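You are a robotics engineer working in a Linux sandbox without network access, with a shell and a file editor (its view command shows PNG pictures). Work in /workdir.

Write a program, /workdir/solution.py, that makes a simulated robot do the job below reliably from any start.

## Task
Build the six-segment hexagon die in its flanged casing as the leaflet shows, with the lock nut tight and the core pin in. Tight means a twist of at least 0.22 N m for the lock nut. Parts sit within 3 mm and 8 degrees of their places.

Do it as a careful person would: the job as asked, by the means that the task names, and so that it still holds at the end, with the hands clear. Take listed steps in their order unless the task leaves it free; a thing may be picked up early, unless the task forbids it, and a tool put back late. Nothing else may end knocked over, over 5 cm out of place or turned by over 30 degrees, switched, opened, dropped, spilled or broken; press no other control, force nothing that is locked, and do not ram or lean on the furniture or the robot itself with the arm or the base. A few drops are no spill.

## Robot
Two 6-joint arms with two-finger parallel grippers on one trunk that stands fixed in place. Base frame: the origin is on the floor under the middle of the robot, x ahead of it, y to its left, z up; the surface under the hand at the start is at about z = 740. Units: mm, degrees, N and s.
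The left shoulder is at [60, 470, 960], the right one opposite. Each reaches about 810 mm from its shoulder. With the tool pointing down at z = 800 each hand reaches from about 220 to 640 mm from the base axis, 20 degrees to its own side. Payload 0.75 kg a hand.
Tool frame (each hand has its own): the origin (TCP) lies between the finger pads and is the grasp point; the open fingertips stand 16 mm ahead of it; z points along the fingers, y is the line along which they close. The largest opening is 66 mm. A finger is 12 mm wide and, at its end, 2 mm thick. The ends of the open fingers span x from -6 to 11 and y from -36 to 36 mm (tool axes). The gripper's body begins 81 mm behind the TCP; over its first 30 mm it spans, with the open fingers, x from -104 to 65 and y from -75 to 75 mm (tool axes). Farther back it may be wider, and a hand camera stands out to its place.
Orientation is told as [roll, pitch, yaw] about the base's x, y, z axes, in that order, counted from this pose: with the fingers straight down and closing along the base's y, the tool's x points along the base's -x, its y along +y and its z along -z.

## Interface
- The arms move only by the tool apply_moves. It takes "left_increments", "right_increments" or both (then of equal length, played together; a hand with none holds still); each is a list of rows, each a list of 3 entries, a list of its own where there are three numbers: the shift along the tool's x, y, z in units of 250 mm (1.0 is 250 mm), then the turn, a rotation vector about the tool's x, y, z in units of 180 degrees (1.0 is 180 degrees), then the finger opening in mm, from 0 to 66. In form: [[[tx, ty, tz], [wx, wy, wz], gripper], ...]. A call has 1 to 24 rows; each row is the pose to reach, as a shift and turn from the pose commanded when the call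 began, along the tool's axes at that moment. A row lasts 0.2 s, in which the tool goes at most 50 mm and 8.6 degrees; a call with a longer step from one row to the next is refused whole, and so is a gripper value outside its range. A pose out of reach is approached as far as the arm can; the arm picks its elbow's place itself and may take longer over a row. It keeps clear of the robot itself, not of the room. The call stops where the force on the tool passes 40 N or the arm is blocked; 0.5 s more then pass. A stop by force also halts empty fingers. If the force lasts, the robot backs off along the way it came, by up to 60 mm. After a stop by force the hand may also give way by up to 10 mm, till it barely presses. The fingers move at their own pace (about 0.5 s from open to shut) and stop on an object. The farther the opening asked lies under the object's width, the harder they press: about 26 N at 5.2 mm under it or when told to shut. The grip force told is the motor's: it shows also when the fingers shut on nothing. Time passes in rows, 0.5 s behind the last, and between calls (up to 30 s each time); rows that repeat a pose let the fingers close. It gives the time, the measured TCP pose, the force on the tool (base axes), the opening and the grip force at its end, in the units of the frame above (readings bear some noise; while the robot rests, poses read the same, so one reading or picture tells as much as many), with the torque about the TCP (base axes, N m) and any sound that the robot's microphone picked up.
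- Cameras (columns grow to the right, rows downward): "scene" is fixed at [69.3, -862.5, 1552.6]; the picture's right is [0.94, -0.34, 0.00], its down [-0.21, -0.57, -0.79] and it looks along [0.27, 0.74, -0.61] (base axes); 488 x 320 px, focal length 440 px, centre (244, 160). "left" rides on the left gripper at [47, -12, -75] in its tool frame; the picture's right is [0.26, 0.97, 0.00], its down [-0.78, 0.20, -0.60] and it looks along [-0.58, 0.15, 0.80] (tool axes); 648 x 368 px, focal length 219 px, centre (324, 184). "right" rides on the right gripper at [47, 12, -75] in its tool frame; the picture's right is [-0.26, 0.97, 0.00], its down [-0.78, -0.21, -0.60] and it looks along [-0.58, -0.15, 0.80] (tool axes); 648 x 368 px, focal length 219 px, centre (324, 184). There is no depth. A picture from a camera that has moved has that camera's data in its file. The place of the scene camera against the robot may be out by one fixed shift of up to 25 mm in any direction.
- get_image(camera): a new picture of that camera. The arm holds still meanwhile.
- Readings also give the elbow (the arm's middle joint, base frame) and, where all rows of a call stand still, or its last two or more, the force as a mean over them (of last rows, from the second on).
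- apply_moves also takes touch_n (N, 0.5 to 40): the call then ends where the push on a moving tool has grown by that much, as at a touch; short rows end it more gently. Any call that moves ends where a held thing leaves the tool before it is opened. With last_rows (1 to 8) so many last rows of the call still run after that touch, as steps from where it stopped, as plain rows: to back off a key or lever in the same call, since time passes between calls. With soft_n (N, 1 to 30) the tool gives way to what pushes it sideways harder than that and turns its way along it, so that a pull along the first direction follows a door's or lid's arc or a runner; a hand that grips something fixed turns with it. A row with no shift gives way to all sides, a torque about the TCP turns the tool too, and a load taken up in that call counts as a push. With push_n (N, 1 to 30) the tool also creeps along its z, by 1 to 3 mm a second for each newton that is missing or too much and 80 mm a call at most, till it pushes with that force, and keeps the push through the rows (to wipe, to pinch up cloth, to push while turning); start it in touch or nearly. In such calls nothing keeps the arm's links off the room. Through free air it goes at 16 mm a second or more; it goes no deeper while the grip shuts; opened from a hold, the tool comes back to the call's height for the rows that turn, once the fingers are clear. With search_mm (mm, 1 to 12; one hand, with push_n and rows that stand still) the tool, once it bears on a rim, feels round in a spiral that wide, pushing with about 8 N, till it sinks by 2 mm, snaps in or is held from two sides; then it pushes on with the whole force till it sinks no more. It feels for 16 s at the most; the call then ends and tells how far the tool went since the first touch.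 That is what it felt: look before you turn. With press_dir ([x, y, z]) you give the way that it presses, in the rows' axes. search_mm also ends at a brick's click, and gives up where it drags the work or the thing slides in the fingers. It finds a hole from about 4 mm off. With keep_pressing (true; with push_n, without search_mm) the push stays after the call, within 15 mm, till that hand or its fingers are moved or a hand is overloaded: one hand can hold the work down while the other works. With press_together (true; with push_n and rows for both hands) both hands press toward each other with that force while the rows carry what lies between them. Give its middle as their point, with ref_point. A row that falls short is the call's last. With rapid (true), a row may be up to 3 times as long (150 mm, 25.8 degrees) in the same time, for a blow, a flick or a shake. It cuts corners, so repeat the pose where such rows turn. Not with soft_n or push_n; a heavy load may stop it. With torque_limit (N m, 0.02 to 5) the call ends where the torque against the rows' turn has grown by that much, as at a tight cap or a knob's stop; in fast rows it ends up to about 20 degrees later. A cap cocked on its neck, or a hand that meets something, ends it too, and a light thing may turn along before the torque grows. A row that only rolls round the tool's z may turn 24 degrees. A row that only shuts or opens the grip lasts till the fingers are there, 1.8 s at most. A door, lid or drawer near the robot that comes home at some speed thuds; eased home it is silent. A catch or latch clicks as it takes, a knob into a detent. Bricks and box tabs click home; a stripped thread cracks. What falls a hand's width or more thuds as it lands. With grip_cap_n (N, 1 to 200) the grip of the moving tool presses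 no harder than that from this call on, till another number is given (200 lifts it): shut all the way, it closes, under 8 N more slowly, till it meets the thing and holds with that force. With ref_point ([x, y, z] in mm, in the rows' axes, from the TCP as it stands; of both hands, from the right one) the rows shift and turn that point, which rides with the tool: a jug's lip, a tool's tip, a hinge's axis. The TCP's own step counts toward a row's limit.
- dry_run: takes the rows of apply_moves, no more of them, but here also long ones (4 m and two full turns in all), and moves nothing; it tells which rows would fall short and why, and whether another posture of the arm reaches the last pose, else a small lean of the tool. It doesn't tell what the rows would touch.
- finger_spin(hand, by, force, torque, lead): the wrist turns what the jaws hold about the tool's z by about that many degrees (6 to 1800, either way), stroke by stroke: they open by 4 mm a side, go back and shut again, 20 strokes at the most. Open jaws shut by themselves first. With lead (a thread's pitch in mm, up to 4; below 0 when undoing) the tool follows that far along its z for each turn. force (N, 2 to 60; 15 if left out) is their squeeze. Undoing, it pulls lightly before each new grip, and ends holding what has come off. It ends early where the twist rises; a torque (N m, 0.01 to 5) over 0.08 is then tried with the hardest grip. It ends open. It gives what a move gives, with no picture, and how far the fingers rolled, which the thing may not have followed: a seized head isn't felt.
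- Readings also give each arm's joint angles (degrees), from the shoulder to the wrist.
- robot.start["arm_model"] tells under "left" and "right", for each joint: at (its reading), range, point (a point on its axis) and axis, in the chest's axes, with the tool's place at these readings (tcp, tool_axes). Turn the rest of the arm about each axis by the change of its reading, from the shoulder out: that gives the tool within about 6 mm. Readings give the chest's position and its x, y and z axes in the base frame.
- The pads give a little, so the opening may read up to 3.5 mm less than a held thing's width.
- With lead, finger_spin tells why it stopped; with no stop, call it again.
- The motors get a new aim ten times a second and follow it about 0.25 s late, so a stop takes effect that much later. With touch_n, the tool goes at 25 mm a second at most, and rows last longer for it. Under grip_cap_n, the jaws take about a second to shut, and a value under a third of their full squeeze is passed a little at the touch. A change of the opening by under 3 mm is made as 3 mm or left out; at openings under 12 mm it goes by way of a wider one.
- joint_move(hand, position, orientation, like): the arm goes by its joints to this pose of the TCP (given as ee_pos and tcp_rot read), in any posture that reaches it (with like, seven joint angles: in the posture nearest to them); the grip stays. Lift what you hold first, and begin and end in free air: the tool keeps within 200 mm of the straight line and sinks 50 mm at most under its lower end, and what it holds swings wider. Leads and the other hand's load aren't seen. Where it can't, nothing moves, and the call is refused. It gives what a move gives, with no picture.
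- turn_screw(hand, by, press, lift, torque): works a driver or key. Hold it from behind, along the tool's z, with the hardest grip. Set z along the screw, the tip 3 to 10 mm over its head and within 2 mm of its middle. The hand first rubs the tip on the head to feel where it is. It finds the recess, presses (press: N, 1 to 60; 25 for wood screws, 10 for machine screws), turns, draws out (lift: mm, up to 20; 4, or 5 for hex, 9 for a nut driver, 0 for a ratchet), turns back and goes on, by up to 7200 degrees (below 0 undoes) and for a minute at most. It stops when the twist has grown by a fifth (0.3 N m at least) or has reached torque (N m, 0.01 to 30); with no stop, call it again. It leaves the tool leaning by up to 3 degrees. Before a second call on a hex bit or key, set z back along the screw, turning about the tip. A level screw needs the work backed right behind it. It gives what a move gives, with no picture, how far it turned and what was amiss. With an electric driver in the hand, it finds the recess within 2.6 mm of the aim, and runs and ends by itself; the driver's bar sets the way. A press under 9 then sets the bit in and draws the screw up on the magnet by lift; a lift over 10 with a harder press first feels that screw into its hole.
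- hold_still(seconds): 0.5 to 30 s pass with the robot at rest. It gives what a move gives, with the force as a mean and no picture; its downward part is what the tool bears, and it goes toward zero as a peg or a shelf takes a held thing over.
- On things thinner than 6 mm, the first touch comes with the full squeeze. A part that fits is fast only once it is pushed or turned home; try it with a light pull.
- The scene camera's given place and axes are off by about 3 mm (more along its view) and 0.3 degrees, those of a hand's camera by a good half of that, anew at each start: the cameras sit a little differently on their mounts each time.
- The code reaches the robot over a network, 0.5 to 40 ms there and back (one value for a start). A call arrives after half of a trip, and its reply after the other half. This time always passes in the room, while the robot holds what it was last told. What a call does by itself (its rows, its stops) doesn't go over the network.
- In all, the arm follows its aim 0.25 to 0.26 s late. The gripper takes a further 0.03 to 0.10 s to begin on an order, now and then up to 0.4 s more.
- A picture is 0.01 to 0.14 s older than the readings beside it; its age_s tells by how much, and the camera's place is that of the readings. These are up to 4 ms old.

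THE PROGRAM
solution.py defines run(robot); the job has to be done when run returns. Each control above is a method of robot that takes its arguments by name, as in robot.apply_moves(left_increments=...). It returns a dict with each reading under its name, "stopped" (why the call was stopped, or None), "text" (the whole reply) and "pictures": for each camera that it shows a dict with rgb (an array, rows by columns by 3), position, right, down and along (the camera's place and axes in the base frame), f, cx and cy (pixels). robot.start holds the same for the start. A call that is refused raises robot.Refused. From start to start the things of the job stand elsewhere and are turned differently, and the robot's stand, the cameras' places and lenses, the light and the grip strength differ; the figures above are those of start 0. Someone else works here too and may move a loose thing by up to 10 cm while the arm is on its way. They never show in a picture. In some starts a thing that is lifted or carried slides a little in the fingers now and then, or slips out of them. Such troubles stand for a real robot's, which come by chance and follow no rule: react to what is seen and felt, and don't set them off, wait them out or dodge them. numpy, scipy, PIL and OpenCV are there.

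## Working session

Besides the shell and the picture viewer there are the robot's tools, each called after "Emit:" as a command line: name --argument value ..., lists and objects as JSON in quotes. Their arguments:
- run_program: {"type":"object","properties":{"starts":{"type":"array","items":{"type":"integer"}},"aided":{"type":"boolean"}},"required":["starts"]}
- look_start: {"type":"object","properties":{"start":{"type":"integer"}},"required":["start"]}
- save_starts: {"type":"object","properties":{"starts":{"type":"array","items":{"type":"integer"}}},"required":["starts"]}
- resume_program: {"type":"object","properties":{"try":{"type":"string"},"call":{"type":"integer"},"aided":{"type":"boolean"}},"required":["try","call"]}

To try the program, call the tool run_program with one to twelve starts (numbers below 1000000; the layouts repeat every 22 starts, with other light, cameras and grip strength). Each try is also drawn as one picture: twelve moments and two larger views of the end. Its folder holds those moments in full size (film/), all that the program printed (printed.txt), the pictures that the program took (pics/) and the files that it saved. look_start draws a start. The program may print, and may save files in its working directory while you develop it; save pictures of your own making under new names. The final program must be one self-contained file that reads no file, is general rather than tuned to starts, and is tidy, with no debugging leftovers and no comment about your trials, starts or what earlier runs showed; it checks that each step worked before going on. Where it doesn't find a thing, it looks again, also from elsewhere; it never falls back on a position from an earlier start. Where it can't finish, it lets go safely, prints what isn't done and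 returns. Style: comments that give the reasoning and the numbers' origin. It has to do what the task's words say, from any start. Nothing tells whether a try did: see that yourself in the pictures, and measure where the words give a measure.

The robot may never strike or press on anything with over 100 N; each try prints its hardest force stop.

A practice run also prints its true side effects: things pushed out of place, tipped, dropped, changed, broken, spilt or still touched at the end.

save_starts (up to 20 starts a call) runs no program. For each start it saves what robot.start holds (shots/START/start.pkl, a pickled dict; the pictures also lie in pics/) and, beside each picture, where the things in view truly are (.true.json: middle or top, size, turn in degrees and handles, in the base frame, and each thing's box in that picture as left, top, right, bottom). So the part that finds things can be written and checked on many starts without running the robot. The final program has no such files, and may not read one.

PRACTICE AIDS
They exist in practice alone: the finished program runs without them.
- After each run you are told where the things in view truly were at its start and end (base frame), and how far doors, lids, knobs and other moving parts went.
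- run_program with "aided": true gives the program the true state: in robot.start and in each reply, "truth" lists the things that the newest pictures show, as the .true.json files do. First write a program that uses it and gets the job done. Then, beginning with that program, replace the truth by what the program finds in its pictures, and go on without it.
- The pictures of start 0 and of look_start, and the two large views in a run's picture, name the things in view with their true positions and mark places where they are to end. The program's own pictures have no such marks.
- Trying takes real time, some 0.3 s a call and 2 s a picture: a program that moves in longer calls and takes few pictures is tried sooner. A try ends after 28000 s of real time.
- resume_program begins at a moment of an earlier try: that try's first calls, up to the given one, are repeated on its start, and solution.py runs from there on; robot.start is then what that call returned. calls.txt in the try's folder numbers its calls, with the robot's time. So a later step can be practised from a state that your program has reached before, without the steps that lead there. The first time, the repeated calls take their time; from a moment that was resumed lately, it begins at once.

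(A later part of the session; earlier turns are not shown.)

```bash
cd /workdir && cat src/70_bench.py src/80_hands.py
```

```text
# ---------------------------------------------------------------------------- looking round

# Where the left hand takes the first pictures (x, y, z, yaw, lean); the right one mirrors it.
# Together they show each spot of the bench about five times, and the postures differ a lot,
# since that is what shows the arm's errors.
SURVEY = [(280, 320, 905, -80, 0), (420, 260, 930, 0, 5), (500, 150, 910, 60, -8), (410, 160, 910, 10, -10),
          (450, 120, 900, 5, 28), (435, 10, 900, -40, 42), (310, 10, 900, -85, -5), (280, 10, 900, -25, -5),
          (290, 150, 920, 0, -12)]
TALLEST = 72.0                      # the standing core pin; the kits beside the mat are no taller
# Shares of a part's edges that must show: to be found from afar, from close by, and to be still there.
SURE, SEEN, THERE = .56, .42, .28


class Bench:
    """The work place as the robot knows it: looking, searching and getting about."""

    def __init__(self, robot):
        self.robot = robot
        self.arms = [Arm(robot, "left"), Arm(robot, "right")]
        self.scene = Scene(self.arms)
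        self.mat = self.leaflet = None
        self.lost = []                  # parts that are not where they were thought to be
        self.busy = set(self.arms)      # the arms that are not parked
        self.mirages = []               # what looked like a part from afar and was none
        self.misses = []                # the tool's poses in grips that failed

    def look(self, arm):
        return View(arm, self.robot.get_image(camera=arm.name)["pictures"][arm.name])

    # -- getting about

    def tops(self, a, b, within):
        """Height of the tallest thing near the line from a to b."""
        top = TABLE + TALLEST * any(p[2] < TABLE + 120 and inside(self.mat, p) < -10 for p in (a, b))
        for thing in self.scene.things:
            if not isinstance(thing.parent, Arm) and off_line(thing.middle(), a, b) < within + thing.shape.radius:
                top = max(top, thing.corners()[:, 2].max())
        return top

    def over(self, arm, T, top):
        """T, raised till the hand and what it holds clear this height, and drawn in to be in reach."""
        points = np.concatenate(gripper(arm.grip) + [apply(t.local, t.shape.hull) for t in [arm.held] if t])
        lift = max(top + 16 - apply(T, points)[:, 2].min(), 0)
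        inward = (arm.shoulder - T[:3, 3]) * [1, 1, 0]
        for back in range(0, 120, 6):
            high = pose(lift * UP + back * inward / norm(inward)) @ T
            if arm.joints_for(high, 8) is not None:
                return high
        raise Trouble("out of the %s arm's reach" % arm.name)

    def travel(self, arm, T):
        """Up, across and down to T, with the other arm out of the way."""
        for other in self.busy - {arm}:
            self.park(other)
        self.busy.add(arm)
        now = arm.true_pose()
        top = self.tops(now[:3, 3], T[:3, 3], 75)
        for extra in range(0, 121, 15):     # as low as the gripper's body allows all along the way
            stops = [self.over(arm, P, top + extra) for P in (now, T)]
            way = [arm.true_pose(q) for q in arm.line(*map(arm.joints_for, stops))]
            if all(self.clearance(P, arm.grip, arm.held) > 12 for P in way):
                break
        for stop in stops + [T]:
            if norm(arm.miss(stop)) > (1 if stop is T else 6):
                arm.move(stop, 120 if arm.held else 200)

    def park(self, arm):
        """The hand waits high up at its own side."""
        if arm.true_pose()[2, 3] < TABLE + 120:
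            arm.move(self.over(arm, arm.true_pose(), TABLE + 90))
        arm.move(pose([260, arm.side * 430, 1000], tool_axes(0)))
        self.busy.discard(arm)

    def clearance(self, T, opening, but):
        """The gap between the gripper at T and the table, the leaflet and all things `but` one.
        The fingertips may come right down to the table."""
        pieces = [apply(T, piece) for piece in gripper(opening)]
        body = np.concatenate(pieces[:-2])
        gap = body[:, 2].min() - TABLE if pieces[-1][:, 2].min() > TABLE else 0
        if self.leaflet is not None:
            gap = min(gap, leaflet_gap(self.leaflet, np.concatenate(pieces)).min() - 5)
            off_mat = body[inside(self.mat, body) < -40]
            gap = min(gap, off_mat[:, 2].min(initial=np.inf) - TABLE - TALLEST + 10)
        points = [apply(inverse(T) @ t.pose(), t.shape.skin) for t in self.scene.things
                  if t is not but and not isinstance(t.parent, Arm) and norm(t.middle() - T[:3, 3]) < 260]
        for faces in gripper_faces(opening) if points and gap > 0 else []:
            gap = min(gap, (np.concatenate(points) @ faces[:, :3].T + faces[:, 3]).max(1).min())
        return gap

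    # -- looking

    def look_from(self, arm, T):
        self.travel(arm, T)
        if arm.grip < 66 and not arm.held:
            arm.fingers(66)
        return self.look(arm)

    def survey(self, shift=0):
        poses = [(arm, pose([x - shift, arm.side * (y + shift), z], tool_axes(arm.side * (yaw + shift), lean)))
                 for arm in self.arms for x, y, z, yaw, lean in SURVEY]
        return [self.look_from(arm, T) for arm, T in poses if arm.joints_for(T, 10) is not None]

    def get_bearings(self):
        """Takes the first pictures; finds the cameras' mounts, the arms' errors and the parts."""
        for arm in self.arms:
            arm.resync()
            self.park(arm)
        views = self.survey()
        for arm in self.arms:
            fit_mount(arm, [view for view in views if view.arm is arm])
            fit_green(arm, [view for view in views if view.arm is arm])
        spots = self.scene.rough_out(views)
        self.mat, self.leaflet = find_mat(views)
        # The parts that stand free settle the arms' errors. The rest are then easier to see.
        windows = [(spot[:2] - 12, spot[:2] + 12, False, 1) for spot in spots]
        for groups in ([windows], [windows, [(*BENCH, False)]]):
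            self.scene = Scene(self.arms)
            for group in groups:
                finds = [find for window in group for find in self.candidates(views, *window)]
                for score, kind, T in sorted(finds, key=lambda find: -find[0]):
                    if score > .22 and self.is_news(kind, T):
                        self.scene.add(Thing(kind, T))
            self.scene.adjust(views, self.scene.things, (3, 2.5, 2, 1.6, 1.3, 1, .7, .7))
        self.scene.things = [thing for thing in self.scene.things if self.scene.support(views, thing) > SURE]
        self.mat, self.leaflet = find_mat(views)
        self.take_stock(views, *BENCH)

    def missing(self):
        return [kind for kind, count in WANTED.items() if len(self.scene.of_kind(kind)) < count]

    def is_news(self, kind, T):
        """Whether such a part is missing, and there is room for it at T."""
        find = Thing(kind, T)
        points = np.r_[find.corners(), [find.middle()]]
        in_block = kind == "pin" and not lies(T)
        for thing in self.scene.things:
            if thing.parent is None and not (in_block and thing.kind == "block") and (
                    inside(outline_of(thing.corners()), points).max() > 3 or inside(outline_of(points), thing.middle()) > 0):
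                return False
        known = any(kind == other and norm(find.middle() - place) < 8 for other, place in self.mirages)
        return kind in self.missing() and not known and leaflet_gap(self.leaflet, T[None, :3, 3])[0] > 5

    def candidates(self, views, low, high, lying, keep=6):
        """Matches (score, kind, pose) for the missing parts, standing or lying, within a rectangle."""
        found = []
        for kind in self.missing():
            shape, lift = SHAPES[kind], PIN_FOOT * (kind == "pin")
            for rest in LYING.get(kind, []) if lying else [pose(lift * UP)]:
                hidden = SHAPES["block"].height if lift and not lying else 0
                for score, T in sweep(views, shape, rest, low, high, hidden, keep + WANTED[kind] * (keep > 1)):
                    # Brass in the shade may look dark, but steel never looks yellow.
                    brass = brassiness(views, shape, T) > .4
                    found.append((score - .08 * (brass != (kind in BRASS)) * (1 + brass), kind, T))
        return found

    def take_stock(self, views, low, high):
        """Looks into the likeliest matches for the missing parts; most parts stand, so those come first."""
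        finds = []
        for lying, least in ((False, .3), (True, .17)):
            finds = sorted(finds + self.candidates(views, low, high, lying), key=lambda find: -find[0])
            for score, kind, T in [find for find in finds if self.is_news(*find[1:])][:12]:
                if score > least and self.is_news(kind, T):
                    self.inspect(views, self.scene.add(Thing(kind, T)))
        for pin in self.scene.of_kind("pin"):
            if pin.parent is None and not lies(pin.local) and not self.scene.of_kind("block"):
                self.find_block(views, pin)

    def find_block(self, views, pin):
        """The block is only in the way. The pin stands 21 mm off its middle."""
        shape, foot = SHAPES["block"], pin.local[:3, 3] * [1, 1, 0] + TABLE * UP
        poses = [pose(foot, about(2, yaw)) @ pose([-21, 0, 0]) for yaw in range(0, 360, 3)]
        scores = match(views, shape, poses, grid((-2, -2), (2, 2), 1).reshape(-1, 3)).max(1)
        self.scene.adjust(views, [self.scene.add(Thing("block", poses[scores.argmax()]))], fresh=False)

    def inspect(self, views, thing):
        """Keeps a find if these pictures leave no doubt; else closer ones tell what is there, if anything."""
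        self.scene.adjust(views, [thing], fresh=False)
        support, place = self.scene.support(views, thing), thing.middle()
        if support > SURE and not lies(thing.local):
            return
        close = self.look_at(place, 75, (0, 50, -50)) if support > .3 else []
        self.scene.things.remove(thing)
        finds = [find for lying in (False, True) for find in self.candidates(close, place[:2] - 15, place[:2] + 15, lying, 1)]
        for _, kind, T in sorted(finds, key=lambda find: -find[0])[:1]:
            if self.is_news(kind, T):
                find = self.scene.add(Thing(kind, T))
                if self.confirm(close, find) > SEEN:
                    return
                self.scene.things.remove(find)
        self.mirages.append((thing.kind, place))

    def look_at(self, point, distance, sides):
        """Pictures of a point from about this far before the fingers, from several sides."""
        views = []
        arm = min(self.arms, key=lambda arm: norm(point - arm.shoulder) + 40 * (arm not in self.busy) + 150 * bool(arm.held))
        for side in sides:
            for lean in range(0, 61, 10):
                outward = heading(point - arm.shoulder)
                R = about(2, outward) @ about(1, -lean) @ about(2, -side * arm.side * np.sign(outward * arm.side + .1)) @ DOWN
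                T = pose(point + 20 * UP - distance * R[:, 2], R)
                if arm.joints_for(T, 15) is not None and self.clearance(T, 66, None) > 12:
                    views.append(self.look_from(arm, T))
                    break
        return views

    def confirm(self, views, thing):
        """Fits a thing on the table to close pictures, and gives its support. A segment looks much the same
        when it is turned by 120 degrees or lies on another face, so those poses are tried too."""
        place, rests = thing.middle()[:2], ([np.eye(4)] + LYING["segment"]) * (thing.kind == "segment")
        others = [T for rest in rests for _, T in sweep(views, thing.shape, rest, place - 9, place + 9, keep=1)]
        return self.scene.track(views, thing, [1.5, 1.5, 0, 0, 0, 3], others=others)

    def forget(self, thing):
        """A part is not where it was thought to be. The casing is kept for the sake of what is in it."""
        self.lost.append((thing.kind, thing.middle() * [1, 1, 0] + TABLE * UP))
        if thing.kind != "casing":
            block = self.scene.of_kind("block") * (thing.kind == "pin" and thing.parent is None and not lies(thing.local))
            self.scene.things = [t for t in self.scene.things if t not in [thing] + block]

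    def search(self, kind, views, low, high):
        """Whether a part that has been moved, dropped or overlooked turns up in these pictures."""
        self.mirages = []
        if kind == "casing" and kind not in self.missing():
            return self.find_casing(views, low, high)
        self.scene.adjust(views, self.scene.things)
        self.take_stock(views, np.maximum(low, BENCH[0]), np.minimum(high, BENCH[1]))
        return kind not in self.missing()

    def find_perched(self, kind, base, likely):
        """Looks for a dropped part on, in and against another thing, and at some `likely` poses.
        Gives it if it is there."""
        known = self.scene.family(base)
        views = self.look_at(base.middle(), 70, (0, 60, -60, 120))
        if len(views) < 2:
            return None
        self.scene.adjust(views, known)
        for view in views:
            for other in known:
                view.blank(*self.scene.project(view, other, *self.scene.in_sight(view, other))[:2])
        thing, fits = self.scene.add(Thing(kind, pose())), []
        for T in perches(views, thing.shape, known) + likely:
            self.scene.put(thing, T, spread=PERCHED)
            self.scene.adjust(views, [thing], CLOSE, fresh=False)
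            fits.append((self.scene.support(views, thing), thing.local))
        support, T = max(fits, key=lambda fit: fit[0])
        self.scene.put(thing, T, spread=PERCHED)
        thing.perched = True
        if support > SEEN:
            return thing
        self.scene.things.remove(thing)

    def find_casing(self, views, low, high):
        """Finds the casing again. Of its two ways round, that nearer to the last one is taken."""
        casing = self.scene.of_kind("casing")[0]
        before = casing.local
        for _, T in sweep(views, casing.shape, np.eye(4), low, high, keep=2):
            self.scene.put(casing, T @ pose(R=about(2, 180 * (T[:3, 0] @ before[:3, 0] < 0))))
            close = self.look_at(casing.middle(), 90, (0, 50))
            if close and self.confirm(close, casing) > SEEN:
                return True
        self.scene.put(casing, before)
        return False


# ---------------------------------------------------------------------------- picking and placing

IN_HAND = np.array([.9, .3, 1.2, .6, 1.5, .6])     # the pads fix all but two shifts and one turn
SLIDING = np.array([.4, .05, .8, .1, 1, .1])        # what may change between two pictures
SEATED = np.array([.4, .4, .2, .8, .8, 1.5])        # a part's play in its seat
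# Strains: comfortable, the most for building, and the most for taking a part. Towards full stretch, 606,
# the joints' play moves the hand by 5 mm.
COMFORT, LIMIT, STRETCH = 555, 566, 594


class Hands(Bench):
    """Taking parts up, seeing how they sit in the fingers, and setting them down."""

    def ease(self, arm, T):
        """How comfortably the arm works at these poses and just above: 0 at best, infinite if it can't."""
        q, strain = arm.readings(T)
        cost = (np.maximum(strain - COMFORT, 0) / 25) ** 2 + np.maximum(np.abs(q[..., 5]) - 60, 0) / 100
        cost = cost + np.maximum(24 - q[..., 4], 0) / 6     # a straight wrist has to swing far for a small move
        wrist = T[..., :2, 3] - arm.links[2] * T[..., :2, 2]
        cost = cost + np.maximum(260 - norm(wrist, axis=-1), 0) / 20        # the trunk is near
        steep = T[..., 2, 2] < -.48     # flatter than 61 degrees, the gripper's body is on the table
        return np.where(steep & (np.maximum(strain, arm.readings(raised(T, 35))[1]) < STRETCH), cost, np.inf)

    def plan(self, thing, places, purpose):
        """The best (cost, arm, grip, place) to bring a thing to a place, or None.
        `places` gives, for each arm that may do it, poses and their costs."""
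        choices, best = grips(thing, purpose), (np.inf,)
        tools = np.array([grip.tool for grip in choices]).reshape(-1, 4, 4)
        takes = thing.pose() @ tools
        tried = sum(4 * (norm((takes - T) * [30, 30, 30, 1], axis=(1, 2)) < 15) for T in self.misses)
        for arm, (poses, costs) in places.items():
            take = np.maximum(self.ease(arm, takes), self.ease(arm, self.stand_off(takes))) + tried
            take += [grip.cost + .3 * (arm not in self.busy) for grip in choices]
            fit = np.flatnonzero(take < np.inf)
            totals = take[fit, None] + self.ease(arm, poses @ tools[fit, None]) + costs
            for i in np.argsort(totals.min(1, initial=np.inf))[:150]:
                grip, T = choices[fit[i]], takes[fit[i]]
                if totals[i].min(initial=np.inf) >= best[0]:
                    break
                gap = min(self.clearance(P, grip.opening, thing) for P in (T, self.stand_off(T)))
                for k in np.argsort(totals[i])[:20 * (gap > (1 if thing.perched else 3))]:
                    cost = totals[i, k] + max(12 - gap, 0) / 5
                    if cost < best[0] and (purpose == "build" or self.clearance(poses[k] @ grip.tool, grip.opening, thing) > 8):
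                        best = cost, arm, grip, poses[k]
        return best if best[0] < np.inf else None

    @staticmethod
    def stand_off(T, distance=38):
        """Before and above a grip, where the camera has the part in full view."""
        return raised(T @ pose([0, 0, -distance * .8]), distance * .2)

    def grasp(self, arm, thing, grip):
        """Closes the fingers on a thing, after two close looks at it."""
        self.misses.append(thing.pose() @ grip.tool)        # until it has worked
        self.travel(arm, self.stand_off(thing.pose() @ grip.tool))
        arm.fingers(grip.opening)
        for distance in (38, 20):
            arm.settle(self.stand_off(thing.pose() @ grip.tool, distance), 2.5, 2)
            self.behold(arm, thing)
            if norm(arm.miss(thing.pose() @ grip.tool)[3:]) > 25:
                raise Trouble("the %s is turned otherwise than it seemed" % thing.kind)
        T = thing.pose() @ grip.tool
        arm.settle(self.stand_off(T, 14), 1.5, 2)
        arm.move(T, 30, free=False)
        if norm(arm.miss(T)[:3]) < 5:       # else a finger has landed on something
            arm.settle(T, .9, 5)
        there = norm(arm.miss(T)[:3]) < 3.5
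        if there:
            arm.fingers(grip.shut)
        if not there or abs(arm.opening + 1.5 - grip.width) > 3:     # the pads give by 1.5 mm
            if there:
                self.forget(thing)
            arm.fingers(grip.opening)
            arm.move(self.stand_off(T), 60, free=False)
            raise Trouble("the fingers did not get round the " + thing.kind)
        self.misses.pop()

    @staticmethod
    def haul(arm, shift):
        """Drags what the hand holds. The soft arm trails its aim, so the aim goes on by as much, then eases off."""
        goal = pose(shift) @ arm.true_pose()
        arm.move(goal, 30, free=False)
        arm.move(pose(arm.miss(goal)[:3] * [1, 1, 0]) @ goal, 30, free=False)
        arm.move(arm.true_pose(), 20, free=False)

    def slide(self, arm, thing, grip, place):
        """Takes a thing along the table to a place."""
        self.grasp(arm, thing, grip)
        local = inverse(arm.true_pose()) @ thing.local
        try:
            self.haul(arm, (place - thing.local)[:3, 3] + UP * (2 if thing.kind == "casing" else .5))
        finally:
            self.scene.put(thing, resting(thing.kind, arm.true_pose() @ local))
            arm.fingers(grip.opening)
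        self.withdraw(arm, thing)

    def withdraw(self, arm, thing):
        arm.move(self.over(arm, self.stand_off(arm.true_pose()), TABLE), 60, free=False)
        self.behold(arm, thing)

    def pick(self, arm, thing, grip):
        self.grasp(arm, thing, grip)
        T = thing.pose() @ grip.tool
        self.attach(arm, thing, grip)
        arm.move(raised(T, 28), 50, free=thing.kind != "pin")

    def behold(self, arm, thing):
        if self.confirm([self.look(arm)], thing) < THERE:
            self.forget(thing)
            raise Trouble("the %s is not where it was" % thing.kind)

    def attach(self, arm, thing, grip):
        """The closing pads centre the part and turn it parallel to them."""
        slip = pose_step(pose(-PAD) @ inverse(arm.true_pose()) @ thing.pose() @ grip.tool @ pose(PAD))
        local = pose(PAD) @ step_pose(slip * [1, 0, 1, 0, 1, 0]) @ pose(-PAD) @ inverse(grip.tool)
        self.scene.put(thing, local, arm, IN_HAND, pose(PAD))
        arm.held, arm.width, thing.perched = thing, arm.opening, False
        arm.doubt[:, 0, 0] += (SAG * WEIGHTS[thing.kind] / 25) ** 2

    def check_hold(self, arm):
        if arm.held and arm.opening < arm.width - 3:
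            raise Trouble("the %s has slipped out" % arm.held.kind)

    def fit_held(self, view, margin=0.0):
        """Finds how the part sits in the fingers now. Many poses along the line of sight look alike,
        so the likeliest counts: no change, or else a slide the way its weight pulls.
        Where other edges lie behind the part, a change has to show by some `margin`."""
        arm, thing = view.arm, view.arm.held
        self.check_hold(arm)
        down = -view.tool[2, :3] * [1, 0, 1]
        down /= norm(down)
        along, across = grid((-4.9, -4.2), (12, 4.2), .7).reshape(-1, 3).T[:2]
        slides = np.outer(along, down) + np.outer(across, np.cross(down, [0, 1, 0]))
        angles = np.arange(-20, 21, 2.0)
        turned = [pose(PAD, about(1, a)) @ pose(-PAD) @ thing.local for a in angles]
        scores = match([view], thing.shape, [view.tool @ T for T in turned], slides @ view.tool[:3, :3].T, -np.inf)
        scores -= np.maximum(.008 * along, -.015 * along) + .02 * np.abs(across) + .006 * np.abs(angles[:, None])
        k, i = np.unravel_index(scores.argmax(), scores.shape)
        if scores[k, i] >= scores[angles == 0, norm(slides, axis=1) < .8].max() + margin:
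            self.scene.revise(thing, pose(slides[i]) @ turned[k], SLIDING, pose(PAD))
            self.scene.adjust([view], [thing], CLOSE)

    def examine(self, arm, goal):
        """On the way to a goal, looks at the held part where there is bare mat behind it."""
        now, hull = arm.true_pose()[:3, 3], apply(arm.held.local, arm.held.shape.hull[::5])
        goal = self.over(arm, goal, TABLE + 40)
        tools = np.array([pose(shift) @ goal for shift in grid((-150, -150), (150, 150), 25).reshape(-1, 3)])
        eye, points = apply(goal, arm.mount[:3, 3]), apply(goal, hull)
        behind = np.concatenate([eye + (points - eye) * (TABLE + z - eye[2]) / (points[:, 2:] - eye[2]) for z in (0, 30)])
        behind = behind + (tools - goal)[:, None, :3, 3]
        gap = inside(self.mat, behind)
        for thing in self.scene.things:
            if thing.parent is None:
                gap = np.minimum(gap, -inside(outline_of(thing.corners()), behind))
        way = norm(tools[:, :3, 3] - now, axis=1) + 1.5 * norm(tools[:, :3, 3] - goal[:3, 3], axis=1)
        costs = self.ease(arm, tools) + way / 100 + np.maximum(15 - gap.min(1), 0) / 4
        for T in tools[np.argsort(costs)][:np.isfinite(costs).sum()]:
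            T = self.over(arm, T, self.tops(T[:3, 3], T[:3, 3], 75))
            if self.clearance(T, arm.grip, arm.held) > 12:
                self.travel(arm, T)
                break
        self.fit_held(self.look(arm))

    def release(self, arm, local, parent=None, play=16):
        """Opens the fingers by `play`; the part is then expected at `local`."""
        thing, arm.held = arm.held, None
        self.scene.put(thing, local, parent, SEATED if parent else ON_TABLE)
        arm.doubt[:, 0, 0] += (SAG * WEIGHTS[thing.kind] / 25) ** 2
        arm.fingers(min(arm.opening + 1.5 + play, 66))

    def set_down(self, arm, place):
        """Puts the held part on the table."""
        thing = arm.held

        def tool(height):
            return raised(place, height) @ inverse(thing.local)

        self.travel(arm, tool(15))
        view = self.look(arm)
        self.fit_held(view)
        self.scene.adjust([view], [t for t in self.scene.things if t is not thing and norm(t.middle() - thing.middle()) < 160])
        arm.move(tool(6), 40)
        arm.settle(tool(6), 2, 2)
        for depth in (1.5, 4, 7):       # till the table holds the hand up
            arm.move(tool(-depth), 20, free=False)
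            if arm.miss(tool(-depth))[2] < -1.2:
                break
        self.check_hold(arm)
        arm.move(arm.true_pose(), 20, free=False)
        thing.seat = None
        self.release(arm, resting(thing.kind, thing.pose()))
        self.withdraw(arm, thing)

    def free_spots(self, thing, room):
        """Points of the mat that have this much room round them."""
        spots = grid((240, -320), (560, 340), 12).reshape(-1, 3) + TABLE * UP
        gap = inside(self.mat, spots) + room - thing.shape.radius + 8
        for other in self.scene.things:
            if other is not thing and other.parent is None:
                gap = np.minimum(gap, -inside(outline_of(other.corners()), spots))
        return spots[gap > room], gap[gap > room] - room

    def strain(self, arm, points, height=55):
        """The arm's strain with the fingers upright over these points."""
        T = np.tile(pose(R=tool_axes(0)), np.shape(points)[:-1] + (1, 1))
        T[..., :3, 3] = points * [1, 1, 0] + (TABLE + height) * UP
        return np.minimum(arm.readings(T)[1], 606) + np.maximum(norm(T[..., :3, 3] - arm.shoulder, axis=-1) - 630, 0)
```

```bash
cd /workdir && cat src/55_search.py src/60_grips.py && cat dev/hooks.py
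```

```text
# ---------------------------------------------------------------------------- finding parts

BENCH = np.array([[200.0, -440.0], [720.0, 520.0]])     # where a part within the arms' reach can be
WANTED = {"casing": 1, "ejector": 1, "segment": 6, "ring": 1, "nut": 1, "pin": 1}
BRASS = ("ejector", "pin")
LEAFLET_WIDTH = 420.0
PIN_FOOT = 6.0                      # the pin's hole in the block ends so far above the table


def laid(kind, height, roll=0.0, tilt=90.0):
    """A part on its side with its middle at this height, rolled about its axis."""
    return pose(height * UP, about(1, tilt) @ about(2, roll)) @ pose(-SHAPES[kind].middle)


# The ways a part can lie on the table. A segment lies on its inner face, a flank or its outer face.
LYING = {
    "ejector": [laid("ejector", 6.7)],
    "segment": [laid("segment", 6, 180), laid("segment", 6.2, 120), laid("segment", 6)],
    "pin": [laid("pin", 4.9, tilt=86.8)],
}


def standing(x, y, yaw):
    return pose([x, y, TABLE], about(2, yaw))


def resting(kind, T):
    """The pose in which a part comes to rest that is let go at T."""
    rest = max([np.eye(4)] + LYING.get(kind, []), key=lambda rest: rest[2, :3] @ T[2, :3])
    turn = T[:3, :3] @ rest[:3, :3].T
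    yaw = np.arctan2(turn[1, 0] - turn[0, 1], turn[0, 0] + turn[1, 1]) / RAD
    return standing(*apply(T, SHAPES[kind].middle)[:2], yaw) @ rest


def match(views, shape, poses, shifts, above=0.0):
    """How well the views show the shape at each pose, moved by each shift; 0.25 and more is good.

    Only edges `above` the table count. Few visible edges lower the score.
    """
    tallies = np.zeros((2, len(poses), len(shifts)))
    centre = shifts.mean(0)
    middle = apply(poses[0], shape.middle) + centre
    probes = middle + np.r_[shifts[::7] - centre, np.eye(3) * shape.radius, -np.eye(3) * shape.radius]
    for view in views:
        distance = norm(middle - view.T[:3, 3])
        for k, T in enumerate(poses if distance < 480 and view.sees(probes, 600).any() else []):
            points, tangents = shape.sketch(apply(inverse(T), view.T[:3, 3] - centre))
            points = apply(T, points)
            high = points[:, 2] > TABLE + above - 1
            tallies[:, k] += min(1, (300 / distance) ** 2) * view.tally(points[high], tangents[high] @ T[:3, :3].T, shifts)
    return tallies[0] / (tallies[1] + 25)


def turns(shape, step):
    return np.arange(0, max(shape.period, 1), step)


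def sweep(views, shape, rest, low, high, above=0.0, keep=4):
    """The best matches (score, pose) of a shape, posed as `rest` on the table, within a rectangle."""
    middle = np.r_[(low + high) / 2, TABLE + 14]
    fine = .4 + .6 * all(norm(view.T[:3, 3] - middle) > 150 for view in views)      # close pictures need finer steps
    spots = grid(low, high, 2.5 * fine)
    yaws = turns(shape, (20 if shape.radius < 20 else 10) * fine) if rest[2, 2] > .99 else np.arange(0, 360, 12 * fine)
    poses = [standing(0, 0, yaw) @ rest for yaw in yaws]
    # Only where the views show some edges is it worth trying the shape.
    middles = spots + apply(poses[0], shape.middle)[2] * UP
    busy, seen = np.zeros((2,) + spots.shape[:2])
    for view in views:
        near = view.sees(middles)
        busy += near * view.busy()[view.spot(middles)]
        seen += near
    worth = maximum_filter(busy > .5 * seen, 13 if 25 < shape.radius < 45 else 3)
    scores = np.zeros((len(poses),) + worth.shape, np.float32)
    for i in range(0, worth.shape[0], 20):
        for j in range(0, worth.shape[1], 20):
            a, b = np.nonzero(worth[i:i + 20, j:j + 20])
            if len(a):
                scores[:, a + i, b + j] = match(views, shape, poses, spots[a + i, b + j], above)
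    best = scores.max(0)
    peaks = np.argwhere((best == maximum_filter(best, 9)) & (best > .08))
    peaks = sorted(peaks.tolist(), key=lambda p: -best[p[0], p[1]])[:keep]
    return [refine(views, shape, pose(spots[i, j]) @ poses[scores[:, i, j].argmax()], above) for i, j in peaks]


def refine(views, shape, T, above):
    """The best match (score, pose) between the steps of a sweep."""
    shifts = grid((-2.4, -2.4), (2.4, 2.4), .8).reshape(-1, 3)
    yaws = np.arange(-12, 13, 4) if shape.period or lies(T) else [0]
    poses = [pose(T[:3, 3], about(2, yaw) @ T[:3, :3]) for yaw in yaws]
    scores = match(views, shape, poses, shifts, above)
    k, i = np.unravel_index(scores.argmax(), scores.shape)
    return scores[k, i], pose(shifts[i]) @ poses[k]


def perches(views, shape, known):
    """The best matching poses of a part that may rest in any attitude on the `known` things.
    Each attitude is lowered onto their relief at each spot; the best are then varied in ever finer steps."""
    corners = np.concatenate([thing.corners() for thing in known])
    low, high = corners.min(0), corners.max(0)
    cells = grid(low - 60, high + 60, 1) + TABLE * UP
    relief = np.full(cells.shape[:2], TABLE)
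    for thing in known:
        heights = thing.shape.relief(apply(inverse(thing.pose()), cells))
        relief = np.maximum(relief, (heights > 0) * (heights + thing.pose()[2, 3]))
    relief = minimum_filter(relief, 3)
    spots = grid(low - 12, high + 12, 2.5).reshape(-1, 3)
    skin = shape.skin[::len(shape.skin) // 80 + 1] - shape.middle
    rng, finds = np.random.default_rng(0), []

    def best(R, middles):
        T = pose(R=R) @ pose(-shape.middle)
        scores = match(views, shape, [T], middles, -np.inf)[0]
        return scores.max(), pose(middles[scores.argmax()]) @ T

    for R in Rotation.random(1500, random_state=rng).as_matrix():
        points = skin @ R.T
        under = np.rint(spots[:, None] + points - cells[0, 0]).astype(int)
        finds.append(best(R, spots + np.outer((relief[under[..., 0], under[..., 1]] - points[:, 2]).max(1), UP)))
    cube = np.mgrid[-2:3, -2:3, -2:3].reshape(3, -1).T
    for keep, step in ((60, 1.2), (24, .7), (10, .4)):
        finds = [max((best(rot(turn) @ T[:3, :3], apply(T, shape.middle) + step * cube)
                      for turn in rng.normal(size=(30, 3)) * step * 100 / shape.radius), key=lambda find: find[0])
                 for _, T in sorted(finds, key=lambda find: -find[0])[:keep]]
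    return [T for _, T in finds]


def find_mat(views):
    """The green mat's outline, and the pose of the leaflet's lower edge (x points behind it):
    a line with green before it and none behind."""
    spots = grid((180, -440), (800, 560), 4) + TABLE * UP
    green, seen = np.zeros((2,) + spots.shape[:2])
    for view in views:
        near = view.sees(spots, 600)
        green += near * view.mat()[view.spot(spots)]
        seen += near
    green = (green / np.maximum(seen, 1)).astype(np.float32)
    _, labels, stats, _ = cv2.connectedComponentsWithStats((green > .5).astype(np.uint8))
    if len(stats) < 2:
        raise Trouble("the mat is not in sight")
    mat = outline_of(spots[labels == 1 + stats[1:, cv2.CC_STAT_AREA].argmax()])
    along = np.arange(-LEAFLET_WIDTH / 2, LEAFLET_WIDTH / 2, 6)
    middles, best = grid((590, -200), (750, 330), 4).reshape(-1, 3), (-np.inf, None)
    for yaw in range(-20, 21):
        score = 0
        for ahead, weight in ((-6, 1), (6, -1), (20, -1)):
            line = middles[:, None] + np.c_[0 * along + ahead, along, 0 * along] @ about(2, yaw).T
            cells = ((line - spots[0, 0])[..., 1::-1] / 4).astype(np.float32)
            score = score + weight * cv2.remap(green, cells, None, cv2.INTER_LINEAR).mean(1)
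        best = max(best, (score.max(), standing(*middles[score.argmax(), :2], yaw)), key=lambda b: b[0])
    return mat, best[1]


def leaflet_gap(leaflet, points):
    """How far these points stay clear of the leaflet, which leans back by 35 degrees."""
    x, y, z = apply(inverse(leaflet), points).T
    return np.maximum(z * np.sin(35 * RAD) - x * np.cos(35 * RAD), np.abs(y) - LEAFLET_WIDTH / 2 - 10)


def brassiness(views, shape, T):
    """The share of a shape's upper body that shows yellow or brown."""
    top = shape.hull[shape.hull[:, 2] == shape.height].mean(0)
    points = apply(T, top - np.linspace(1, 11, 6)[:, None] * UP + np.array([[2, 0, 0], [0, 2, 0], [-2, 0, 0], [0, -2, 0]])[:, None])
    votes = [np.zeros(1)]
    for view in views:
        colours = np.log(view.rgb[view.spot(points)][view.sees(points, 400)] + 8.0)
        votes.append((colours[:, 0] - colours[:, 2] > .4) & (colours[:, 0] > colours[:, 1]))
    return np.concatenate(votes).mean()


# ---------------------------------------------------------------------------- grips

def box(x, y, z):
    return np.array([[a, b, c] for a in x for b in y for c in z], float)


PAD = np.array([3.5, 0, 12])        # the point of the tool frame that the fingertips close on
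# The gripper's body as the other hand's camera shows it: the fingers' rail, the camera, and a bracket.
BODY = [box((-22, 32), (-76, 76), (-81, -130)),
        np.array([[x, y, z] for x, z in ((30, -81), (47, -72), (66, -84), (66, -120), (30, -120)) for y in (-30, 30)], float),
        box((-105, -20), (-28, 28), (-100, -150))]
# For each part: the directions that the fingers may close along, the width there, the heights of the
# holds for carrying, that of the hold for building, and the most that the tool may lean in building.
# Ejector and segment are built in held so high that the fingers stay above what is in the casing already.
HOLDS = {
    "casing": (range(0, 180, 15), 50, [31.5], 31.5, 0),
    "ejector": (range(0, 180, 60), 13, [27, 38], 33, 20),
    "segment": ([0], 12, [20, 27], 26.8, 10),
    "ring": (range(0, 180, 15), 49, [10.5], 10.5, 10),
    "nut": (range(0, 180, 15), 58, [18], 18, 0),
    "pin": ([90], 12, [61], 61, 55),
}
PERCHED_HOLDS = {"ejector": [5, 19, 33], "segment": [4, 14, 24], "ring": [5, 11], "nut": [10, 20], "pin": [60]}
WEIGHTS = {"ejector": .4, "segment": .7, "ring": .7, "nut": 2.5, "pin": .3}     # N, from their volumes


def pinch(point, closing, lean, pad=PAD):
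    """The tool's pose that closes on a point along this heading."""
    R = tool_axes(closing + 90, lean)
    return pose(point - R @ pad, R)


class Grip:
    """A way to hold a part: the tool's pose in the part's frame, the width between the pads, and
    the openings before and in the grip."""

    def __init__(self, tool, width, cost, room=16, shut=0):
        self.tool, self.width, self.cost = tool, width, cost
        self.opening, self.shut = min(round(width) + room, 66), shut


def grips(thing, purpose):
    """All grips to "build" with, "carry" or "slide" a part as it rests. A leaning tool reaches farther."""
    directions, width, heights, height, most = HOLDS[thing.kind]
    to_build = purpose == "build"
    if lies(thing.pose()) and not thing.perched:
        return lying_grips(thing, purpose == "slide") if thing.kind == "pin" or not to_build else []
    ways = [(np.zeros(3), closing, width, 0) for closing in directions]
    if thing.kind == "segment" and not to_build:        # by one flank and the edge across from it
        ways += [(np.array([1.4, 2.65 * side, 0]), 60 * side, 18.4, .5) for side in (1, -1)]
    if thing.kind == "ejector" and not to_build:        # across its corners
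        ways += [(np.zeros(3), closing + 30, 14.5, 1.5) for closing in directions]
    if thing.perched:                   # from any side, with the very tips and little room
        return [Grip(pinch(point + z * UP, closing + flip, lean, PAD + [0, 0, 2.5]), width, cost, 9)
                for point, closing, width, cost in ways for flip in (0, 180) for lean in range(0, 360, 10)
                for z in PERCHED_HOLDS[thing.kind]]
    pad = PAD * [thing.kind != "nut", 1, 1]     # the nut must be on the axis that the wrist rolls about
    return [Grip(pinch(point + z * UP, closing + flip, lean, pad), width, cost + abs(lean) / 12 + k)
            for point, closing, width, cost in ways for flip in (0, 180)
            for k, z in enumerate([height] if to_build else heights)
            for lean in (range(-most, most + 1, 5) if to_build else range(-60, 61, 5))]


def lying_grips(thing, to_slide):
    """Level pinches with the fingertips close to the table. As the tool swings over, a pinch across
    the part stands it up, and one on its two ends rolls it. A segment squirts out of the first kind
    unless it lies on its inner face, with its widest edges on top; half shut, it will do for sliding."""
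    T, shape, ways, found = thing.pose(), thing.shape, [], []
    axis = heading(T[:3, 2])
    across = thing.corners() @ about(2, axis)[:, 1]
    if thing.kind != "segment" or T[2, 0] > .9:
        ways.append((apply(T, (shape.height - 8) * UP), axis + 90, np.ptp(across), 0))
    elif to_slide:
        aside = (across.max() + across.min()) / 2 - thing.middle() @ about(2, axis)[:, 1]
        ways.append((thing.middle() + aside * about(2, axis)[:, 1], axis + 90, np.ptp(across) - 1, np.ptp(across) - 5))
    if thing.kind != "pin":
        ways.append((thing.middle(), axis, shape.height, 0))
    for point, closing, width, shut in ways:
        for flip in (0, 180):
            for lean in range(-55, 56, 5):
                tool = pinch(point, closing + flip, lean)
                tool = raised(tool, TABLE + 1.3 - apply(tool, FEELER)[:, 2].min())
                found.append(Grip(inverse(T) @ tool, width, abs(lean) / 60, 12, shut))
    return found


def gripper(opening):
    """The gripper's convex pieces, as corners in the tool frame; the fingers come last."""
    return BODY + [on_finger(hull, side, opening) for hull in (FINGER_ROOT, FEELER) for side in (1, -1)]


@functools.lru_cache
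def gripper_faces(opening):
    return [ConvexHull(piece).equations for piece in gripper(opening)]


# ======================= dev hooks
import pickle, os, time, traceback, functools
np.set_printoptions(precision=1, suppress=True, linewidth=200, floatmode='fixed')
class Dev: calls = 0; n = 0; depth = 0; out = None; job = None; t0 = time.time()
def log(*a):
    a = [x if isinstance(x, str) else str(x) for x in a]
    print('%4d %4.0fs' % (Dev.calls, Dev.clock), ' ' * Dev.depth, *a, file=Dev.out, flush=True)
Dev.wait = {}; Dev.cnt = {}; Dev.clock = 0; Dev.truth = None
class Spy:
    def __init__(s, r): s.r = r; s.start = r.start; s.Refused = r.Refused
    def __getattr__(s, k):
        f = getattr(s.r, k)
        def g(**kw):
            Dev.calls += 1
            t = time.time(); rep = f(**kw); Dev.wait[k] = Dev.wait.get(k, 0) + time.time() - t; Dev.cnt[k] = Dev.cnt.get(k, 0) + 1
            Dev.clock = rep.get('clock', Dev.clock); Dev.truth = rep.get('truth')
            if rep.get('stopped') and 'left the tool' in rep['stopped']: log('SLIP at', *[(a.true_pose()[:3, 3], a.held.kind) for a in Dev.job.arms if a.held], rep['left_ee_pos'], rep['right_ee_pos'])
            if rep.get('stopped') or k in ('finger_spin',) or any(w in rep['text'] for w in ('thud', 'click', 'crack', 'short by', 'sound')): log('!!', k, ' | '.join(l for l in rep['text'].split('\n') if not l.startswith(('left_', 'right_', 'chest', 'clock')))[:500])
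            return rep
        return g
def brief(x):
    if isinstance(x, Arm): return x.name
    if isinstance(x, Thing): return '%s@%s' % (x.kind, x.middle())
    if isinstance(x, Grip): return 'grip(lean %d w %.0f)' % (np.degrees(np.arccos(np.clip(-x.tool[2, 2], -1, 1))) + .5, x.width)
    if isinstance(x, np.ndarray) and x.shape == (4, 4): return '%s y%.0f' % (x[:3, 3], heading(x[:3, 0]))
    if isinstance(x, (tuple, list)): return '(' + ','.join(brief(y) for y in x[:3]) + ')'
    if isinstance(x, View): return 'v%d' % x.no
    if callable(x) or isinstance(x, dict): return ""
    if isinstance(x, float): return '%.2f' % x
    return str(x)
def traced(cls, name, after=None):
    f = getattr(cls, name)
    @functools.wraps(f)
    def g(self, *a, **k):
        log('>', name, *[brief(x) for x in a]); Dev.depth += 1
        try: r = f(self, *a, **k)
        except Trouble as e: log('TROUBLE', e); raise
        finally: Dev.depth -= 1
        if r is not None or after: log('<', name, brief(r), after(self, *a) if after else '')
        return r
    setattr(cls, name, g)
_look = Bench.look
def look(self, arm):
    v = _look(self, arm); Dev.n += 1; v.no = Dev.n; return v
Bench.look = look
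_adjust = Scene.adjust
def adjust(self, views, things, *a, **kw):
    before = [(t.local.copy()) for t in things]; tool = [v.tool.copy() for v in views]
    _adjust(self, views, things, *a, **kw)
    if not Dev.quiet: report(self, views, things, before, tool)
Dev.quiet = False
_track = Scene.track
def track(self, views, thing, *a, **kw):
    things = [t for t in self.things if norm(t.middle() - thing.middle()) < 150]; before = [(t.local.copy()) for t in things]; tool = [v.tool.copy() for v in views]
    Dev.quiet = True; r = _track(self, views, thing, *a, **kw); Dev.quiet = False
    report(self, views, things, before, tool); return r
Scene.track = track
def report(self, views, things, before, tool):
    if len(views) > 3 and len(things) < 3: return
    sup = [self.support(views, t) if len(views) < 4 and (isinstance(t.parent, Arm) or t.parent is None and norm(t.middle() - views[-1].tool[:3, 3]) < 110) else 0 for t in things]
    msg = ' '.join('%s %.2f d%.1f' % (t.kind[:3] + ('*' if isinstance(t.parent, Arm) else ''), s, norm(apply(t.local, t.shape.hull) - apply(b, t.shape.hull), axis=1).max()) for t, b, s in zip(things, before, sup) if s > 0)
    log('adj v%d' % views[-1].no, 'tool', pose_step(inverse(tool[-1]) @ views[-1].tool), msg)
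    if len(views) <= 3:
        for v in views:
            if v.arm.held: log('   held', pose_step(pose(-PAD) @ v.arm.held.local @ pose(R=np.diag([1, -1, -1]))), 'open %.1f' % v.opening)
            if getattr(Dev, 'truth', None) and (v.arm.held or any(isinstance(t.parent, Thing) for t in things)):
                tr = Dev.truth['things'] if isinstance(Dev.truth, dict) else Dev.truth
                c = [t for t in tr if t['name'] == 'flanged casing']
                if c and len(things) > 1:
                    off = self.of_kind('casing')[0].middle() - c[0]['centre']; msg = ''
                    for t in things:
                        if isinstance(t.parent, Arm) or t.parent is not None and not v.arm.held and t is self.things[-1]:
                            k = [u for u in tr if u['name'].endswith(t.kind)]
                            if k: u = min(k, key=lambda u: norm(u['centre'] + off - t.middle(v))); msg += ' %s z%d t%d%s' % (t.kind[:3], u['centre'][2], u['tilt'], (t.middle(v) - off - u['centre']))
                    log('   truth', msg)
            pickle.dump(dict(rgb=v.rgb, f=v.f, c=v.centre, T=v.T, tool=v.tool, opening=v.opening, mount=v.arm.mount, things=[(t.kind, t.pose(v), type(t.parent).__name__) for t in self.things]), open('v%03d.pkl' % v.no, 'wb'))
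Scene.adjust = adjust
_move = Arm.move
def move(self, T, speed=200., free=True):
    d = norm(self.miss(T)[:3]); _move(self, T, speed, free)
    if speed < 100: log('mv %.0f%s miss' % (d, '' if free else ' c'), self.miss(T), 'F', np.array(self.reply[self.name + '_wrist_force']))
Arm.move = move
_fingers = Arm.fingers
def fingers(self, o):
    _fingers(self, o); log('fingers %.0f -> %.1f' % (o, self.opening), self.reply[self.name + '_grasp_force'])
Arm.fingers = fingers
for n in 'survey inspect search confirm forget find_casing find_perched'.split(): traced(Bench, n)
for n in 'pick set_down slide'.split(): traced(Hands, n)
for n in 'place_casing slide_die shift build insert let_go screw feel tighten grip_nut free_hand seek fell_on drag shows_in_seat'.split(): traced(Job, n)
traced(Job, 'sink', lambda s, arm, T, *a: arm.miss(T))
_survey = Bench.survey
def survey(self, shift=0):
    views = _survey(self, shift)
    if self.mat is None:
        pickle.dump((self.robot.start, [(v.arm.name, '', dict(rgb=v.rgb, f=v.f, cx=v.centre[0] + .5, cy=v.centre[1] + .5), v.q, v.opening) for v in views]), open('survey.pkl', 'wb'))
    return views
Bench.survey = survey
def tr(name):
    t = Dev.truth['things'] if isinstance(Dev.truth, dict) else Dev.truth
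    return [(*map(int, u['centre']), int(u['yaw']), u['tilt']) for u in t or [] if u['name'].endswith(name)]
def checkpoint(job):
    for a in job.arms: a.robot = None; a.reply = {k: v for k, v in a.reply.items() if k != 'pictures'}
    r = job.robot; job.robot = None; sh = [t.shape for t in job.scene.things]
    state = dict(arms=[{k: v for k, v in a.__dict__.items() if k != 'held'} for a in job.arms], cov=job.scene.cov, busy=[a.name for a in job.busy], n=Dev.n, calls=Dev.calls,
                 things=[(t.kind, t.local, t.index, t.parent is not None, t.seat, t.perched) for t in job.scene.things], rest={k: v for k, v in job.__dict__.items() if k not in ('arms', 'scene', 'busy', 'robot', 'get_bearings')})
    pickle.dump(state, open('cp%d.pkl' % Dev.calls, 'wb')); log('CHECKPOINT', Dev.calls, 'slack', *['%.2f' % x for a in job.arms for x in a.slack])
    job.robot = r
    for a in job.arms: a.robot = r
def restore(robot, path):
    st = pickle.load(open(os.path.join('/workdir', path), 'rb')); job = Job.__new__(Job); job.__dict__.update(st['rest']); job.robot = robot; job.arms = []
    for d in st['arms']:
        a = Arm.__new__(Arm); a.__dict__.update(d); a.robot = robot; a.held = None; job.arms.append(a)
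    job.scene = Scene(job.arms); job.scene.cov = st['cov']; job.busy = {a for a in job.arms if a.name in st['busy']}
    job.__dict__.setdefault('lost', []); job.__dict__.setdefault('surveys', 0); job.__dict__.setdefault('misses', []); job.__dict__.setdefault('idle', [.07]); job.__dict__.setdefault('twist', 0); job.__dict__.setdefault('mirages', [])
    for k, l, i, p, *seat in st['things']:
        t = Thing(k, l, p); t.index = i; job.scene.things.append(t)
        if p and not seat:
            R = about(2, round(heading(l[:3, 0]) / 60) * 60); seat = [pose(SEATS[k] * UP + R[:, 0] * SEGMENT_SEAT * (k == 'segment'), R)]
        t.seat = seat[0] if seat else None; t.perched = bool(seat[1:] and seat[1])
    for t in job.scene.things: t.parent = job.casing if t.parent else None
    Dev.n = st['n']; Dev.calls = st['calls']
    return job
_build = Job.build
_step = Job.step
def step(self, troubles):
    if not any(a.held for a in self.arms): checkpoint(self)
    if not getattr(Dev, 'listed', 0): Dev.listed = 1; log('things', *[brief(t) for t in self.scene.things])
    return _step(self, troubles)
Job.step = step
_roll = Arm.roll
def roll(self, by, rate, **k):
    r = _roll(self, by, rate, **k); log('roll', by, k, '->', r, 'F', np.array(self.reply[self.name + '_wrist_force']), 'z %.1f q %.0f' % (self.true_pose()[2, 3] - TABLE, self.q[5])); return r
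Arm.roll = roll
_leave = Job.leave_nut
def leave(self, arm, nut, turned):
    _leave(self, arm, nut, turned); log('nut at %.1f' % nut.seat[2, 3], *([tr('lock nut'), tr('casing')] if Dev.truth else []))
Job.leave_nut = leave
_perched = Bench.find_perched
def find_perched(self, kind, base, likely):
    _p = globals()['perches']; S = []; _s = self.scene.support
    def p(views, shape, known):
        pickle.dump(dict(kind=kind, truth=Dev.truth, likely=likely, things=[(t.kind, t.pose(), isinstance(t.parent, Thing), t is base) for t in self.scene.things if not isinstance(t.parent, Arm)],
            views=[dict(rgb=v.rgb, f=v.f, c=v.centre, T=v.T, tool=v.tool, opening=v.opening, mount=v.arm.mount) for v in views]), open('perch%d.pkl' % Dev.calls, 'wb'))
        S.append(views); return _p(views, shape, known)
    globals()['perches'] = p; Dev.quiet = True
    try: t = _perched(self, kind, base, likely)
    finally: globals()['perches'] = _p; Dev.quiet = False
    log('PERCH', kind, 'on', base.kind, t and '%.2f %s tilt %d' % (_s(S[0], t), t.middle() - base.middle(), np.degrees(np.arccos(t.local[2, 2]))), Dev.truth and [u for u in tr(kind) if u[2] > 757 or u[4]], Dev.truth and tr(base.kind))
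    return t
Bench.find_perched = find_perched
def run(robot):
    Dev.out = open('log.txt', 'w'); robot = Spy(robot)
    try:
        if RESUME and robot.start['clock'] > 1: job = restore(robot, min(RESUME.split(','), key=lambda p: abs(max(a['reply']['clock'] for a in pickle.load(open('/workdir/' + p, 'rb'))['arms']) - robot.start['clock']))); job.get_bearings = lambda: None
        else: job = Job(robot)
        Dev.job = job
        (EXTRA or Job.run)(job)
    except Exception as e:
        log(traceback.format_exc()); print('EXC', repr(e))
    print('calls', Dev.calls, 'real %.0f cpu %.0f' % (time.time() - Dev.t0, time.process_time()), {k[:5]: (Dev.cnt[k], int(v)) for k, v in Dev.wait.items()})
RESUME = None; EXTRA = None
```

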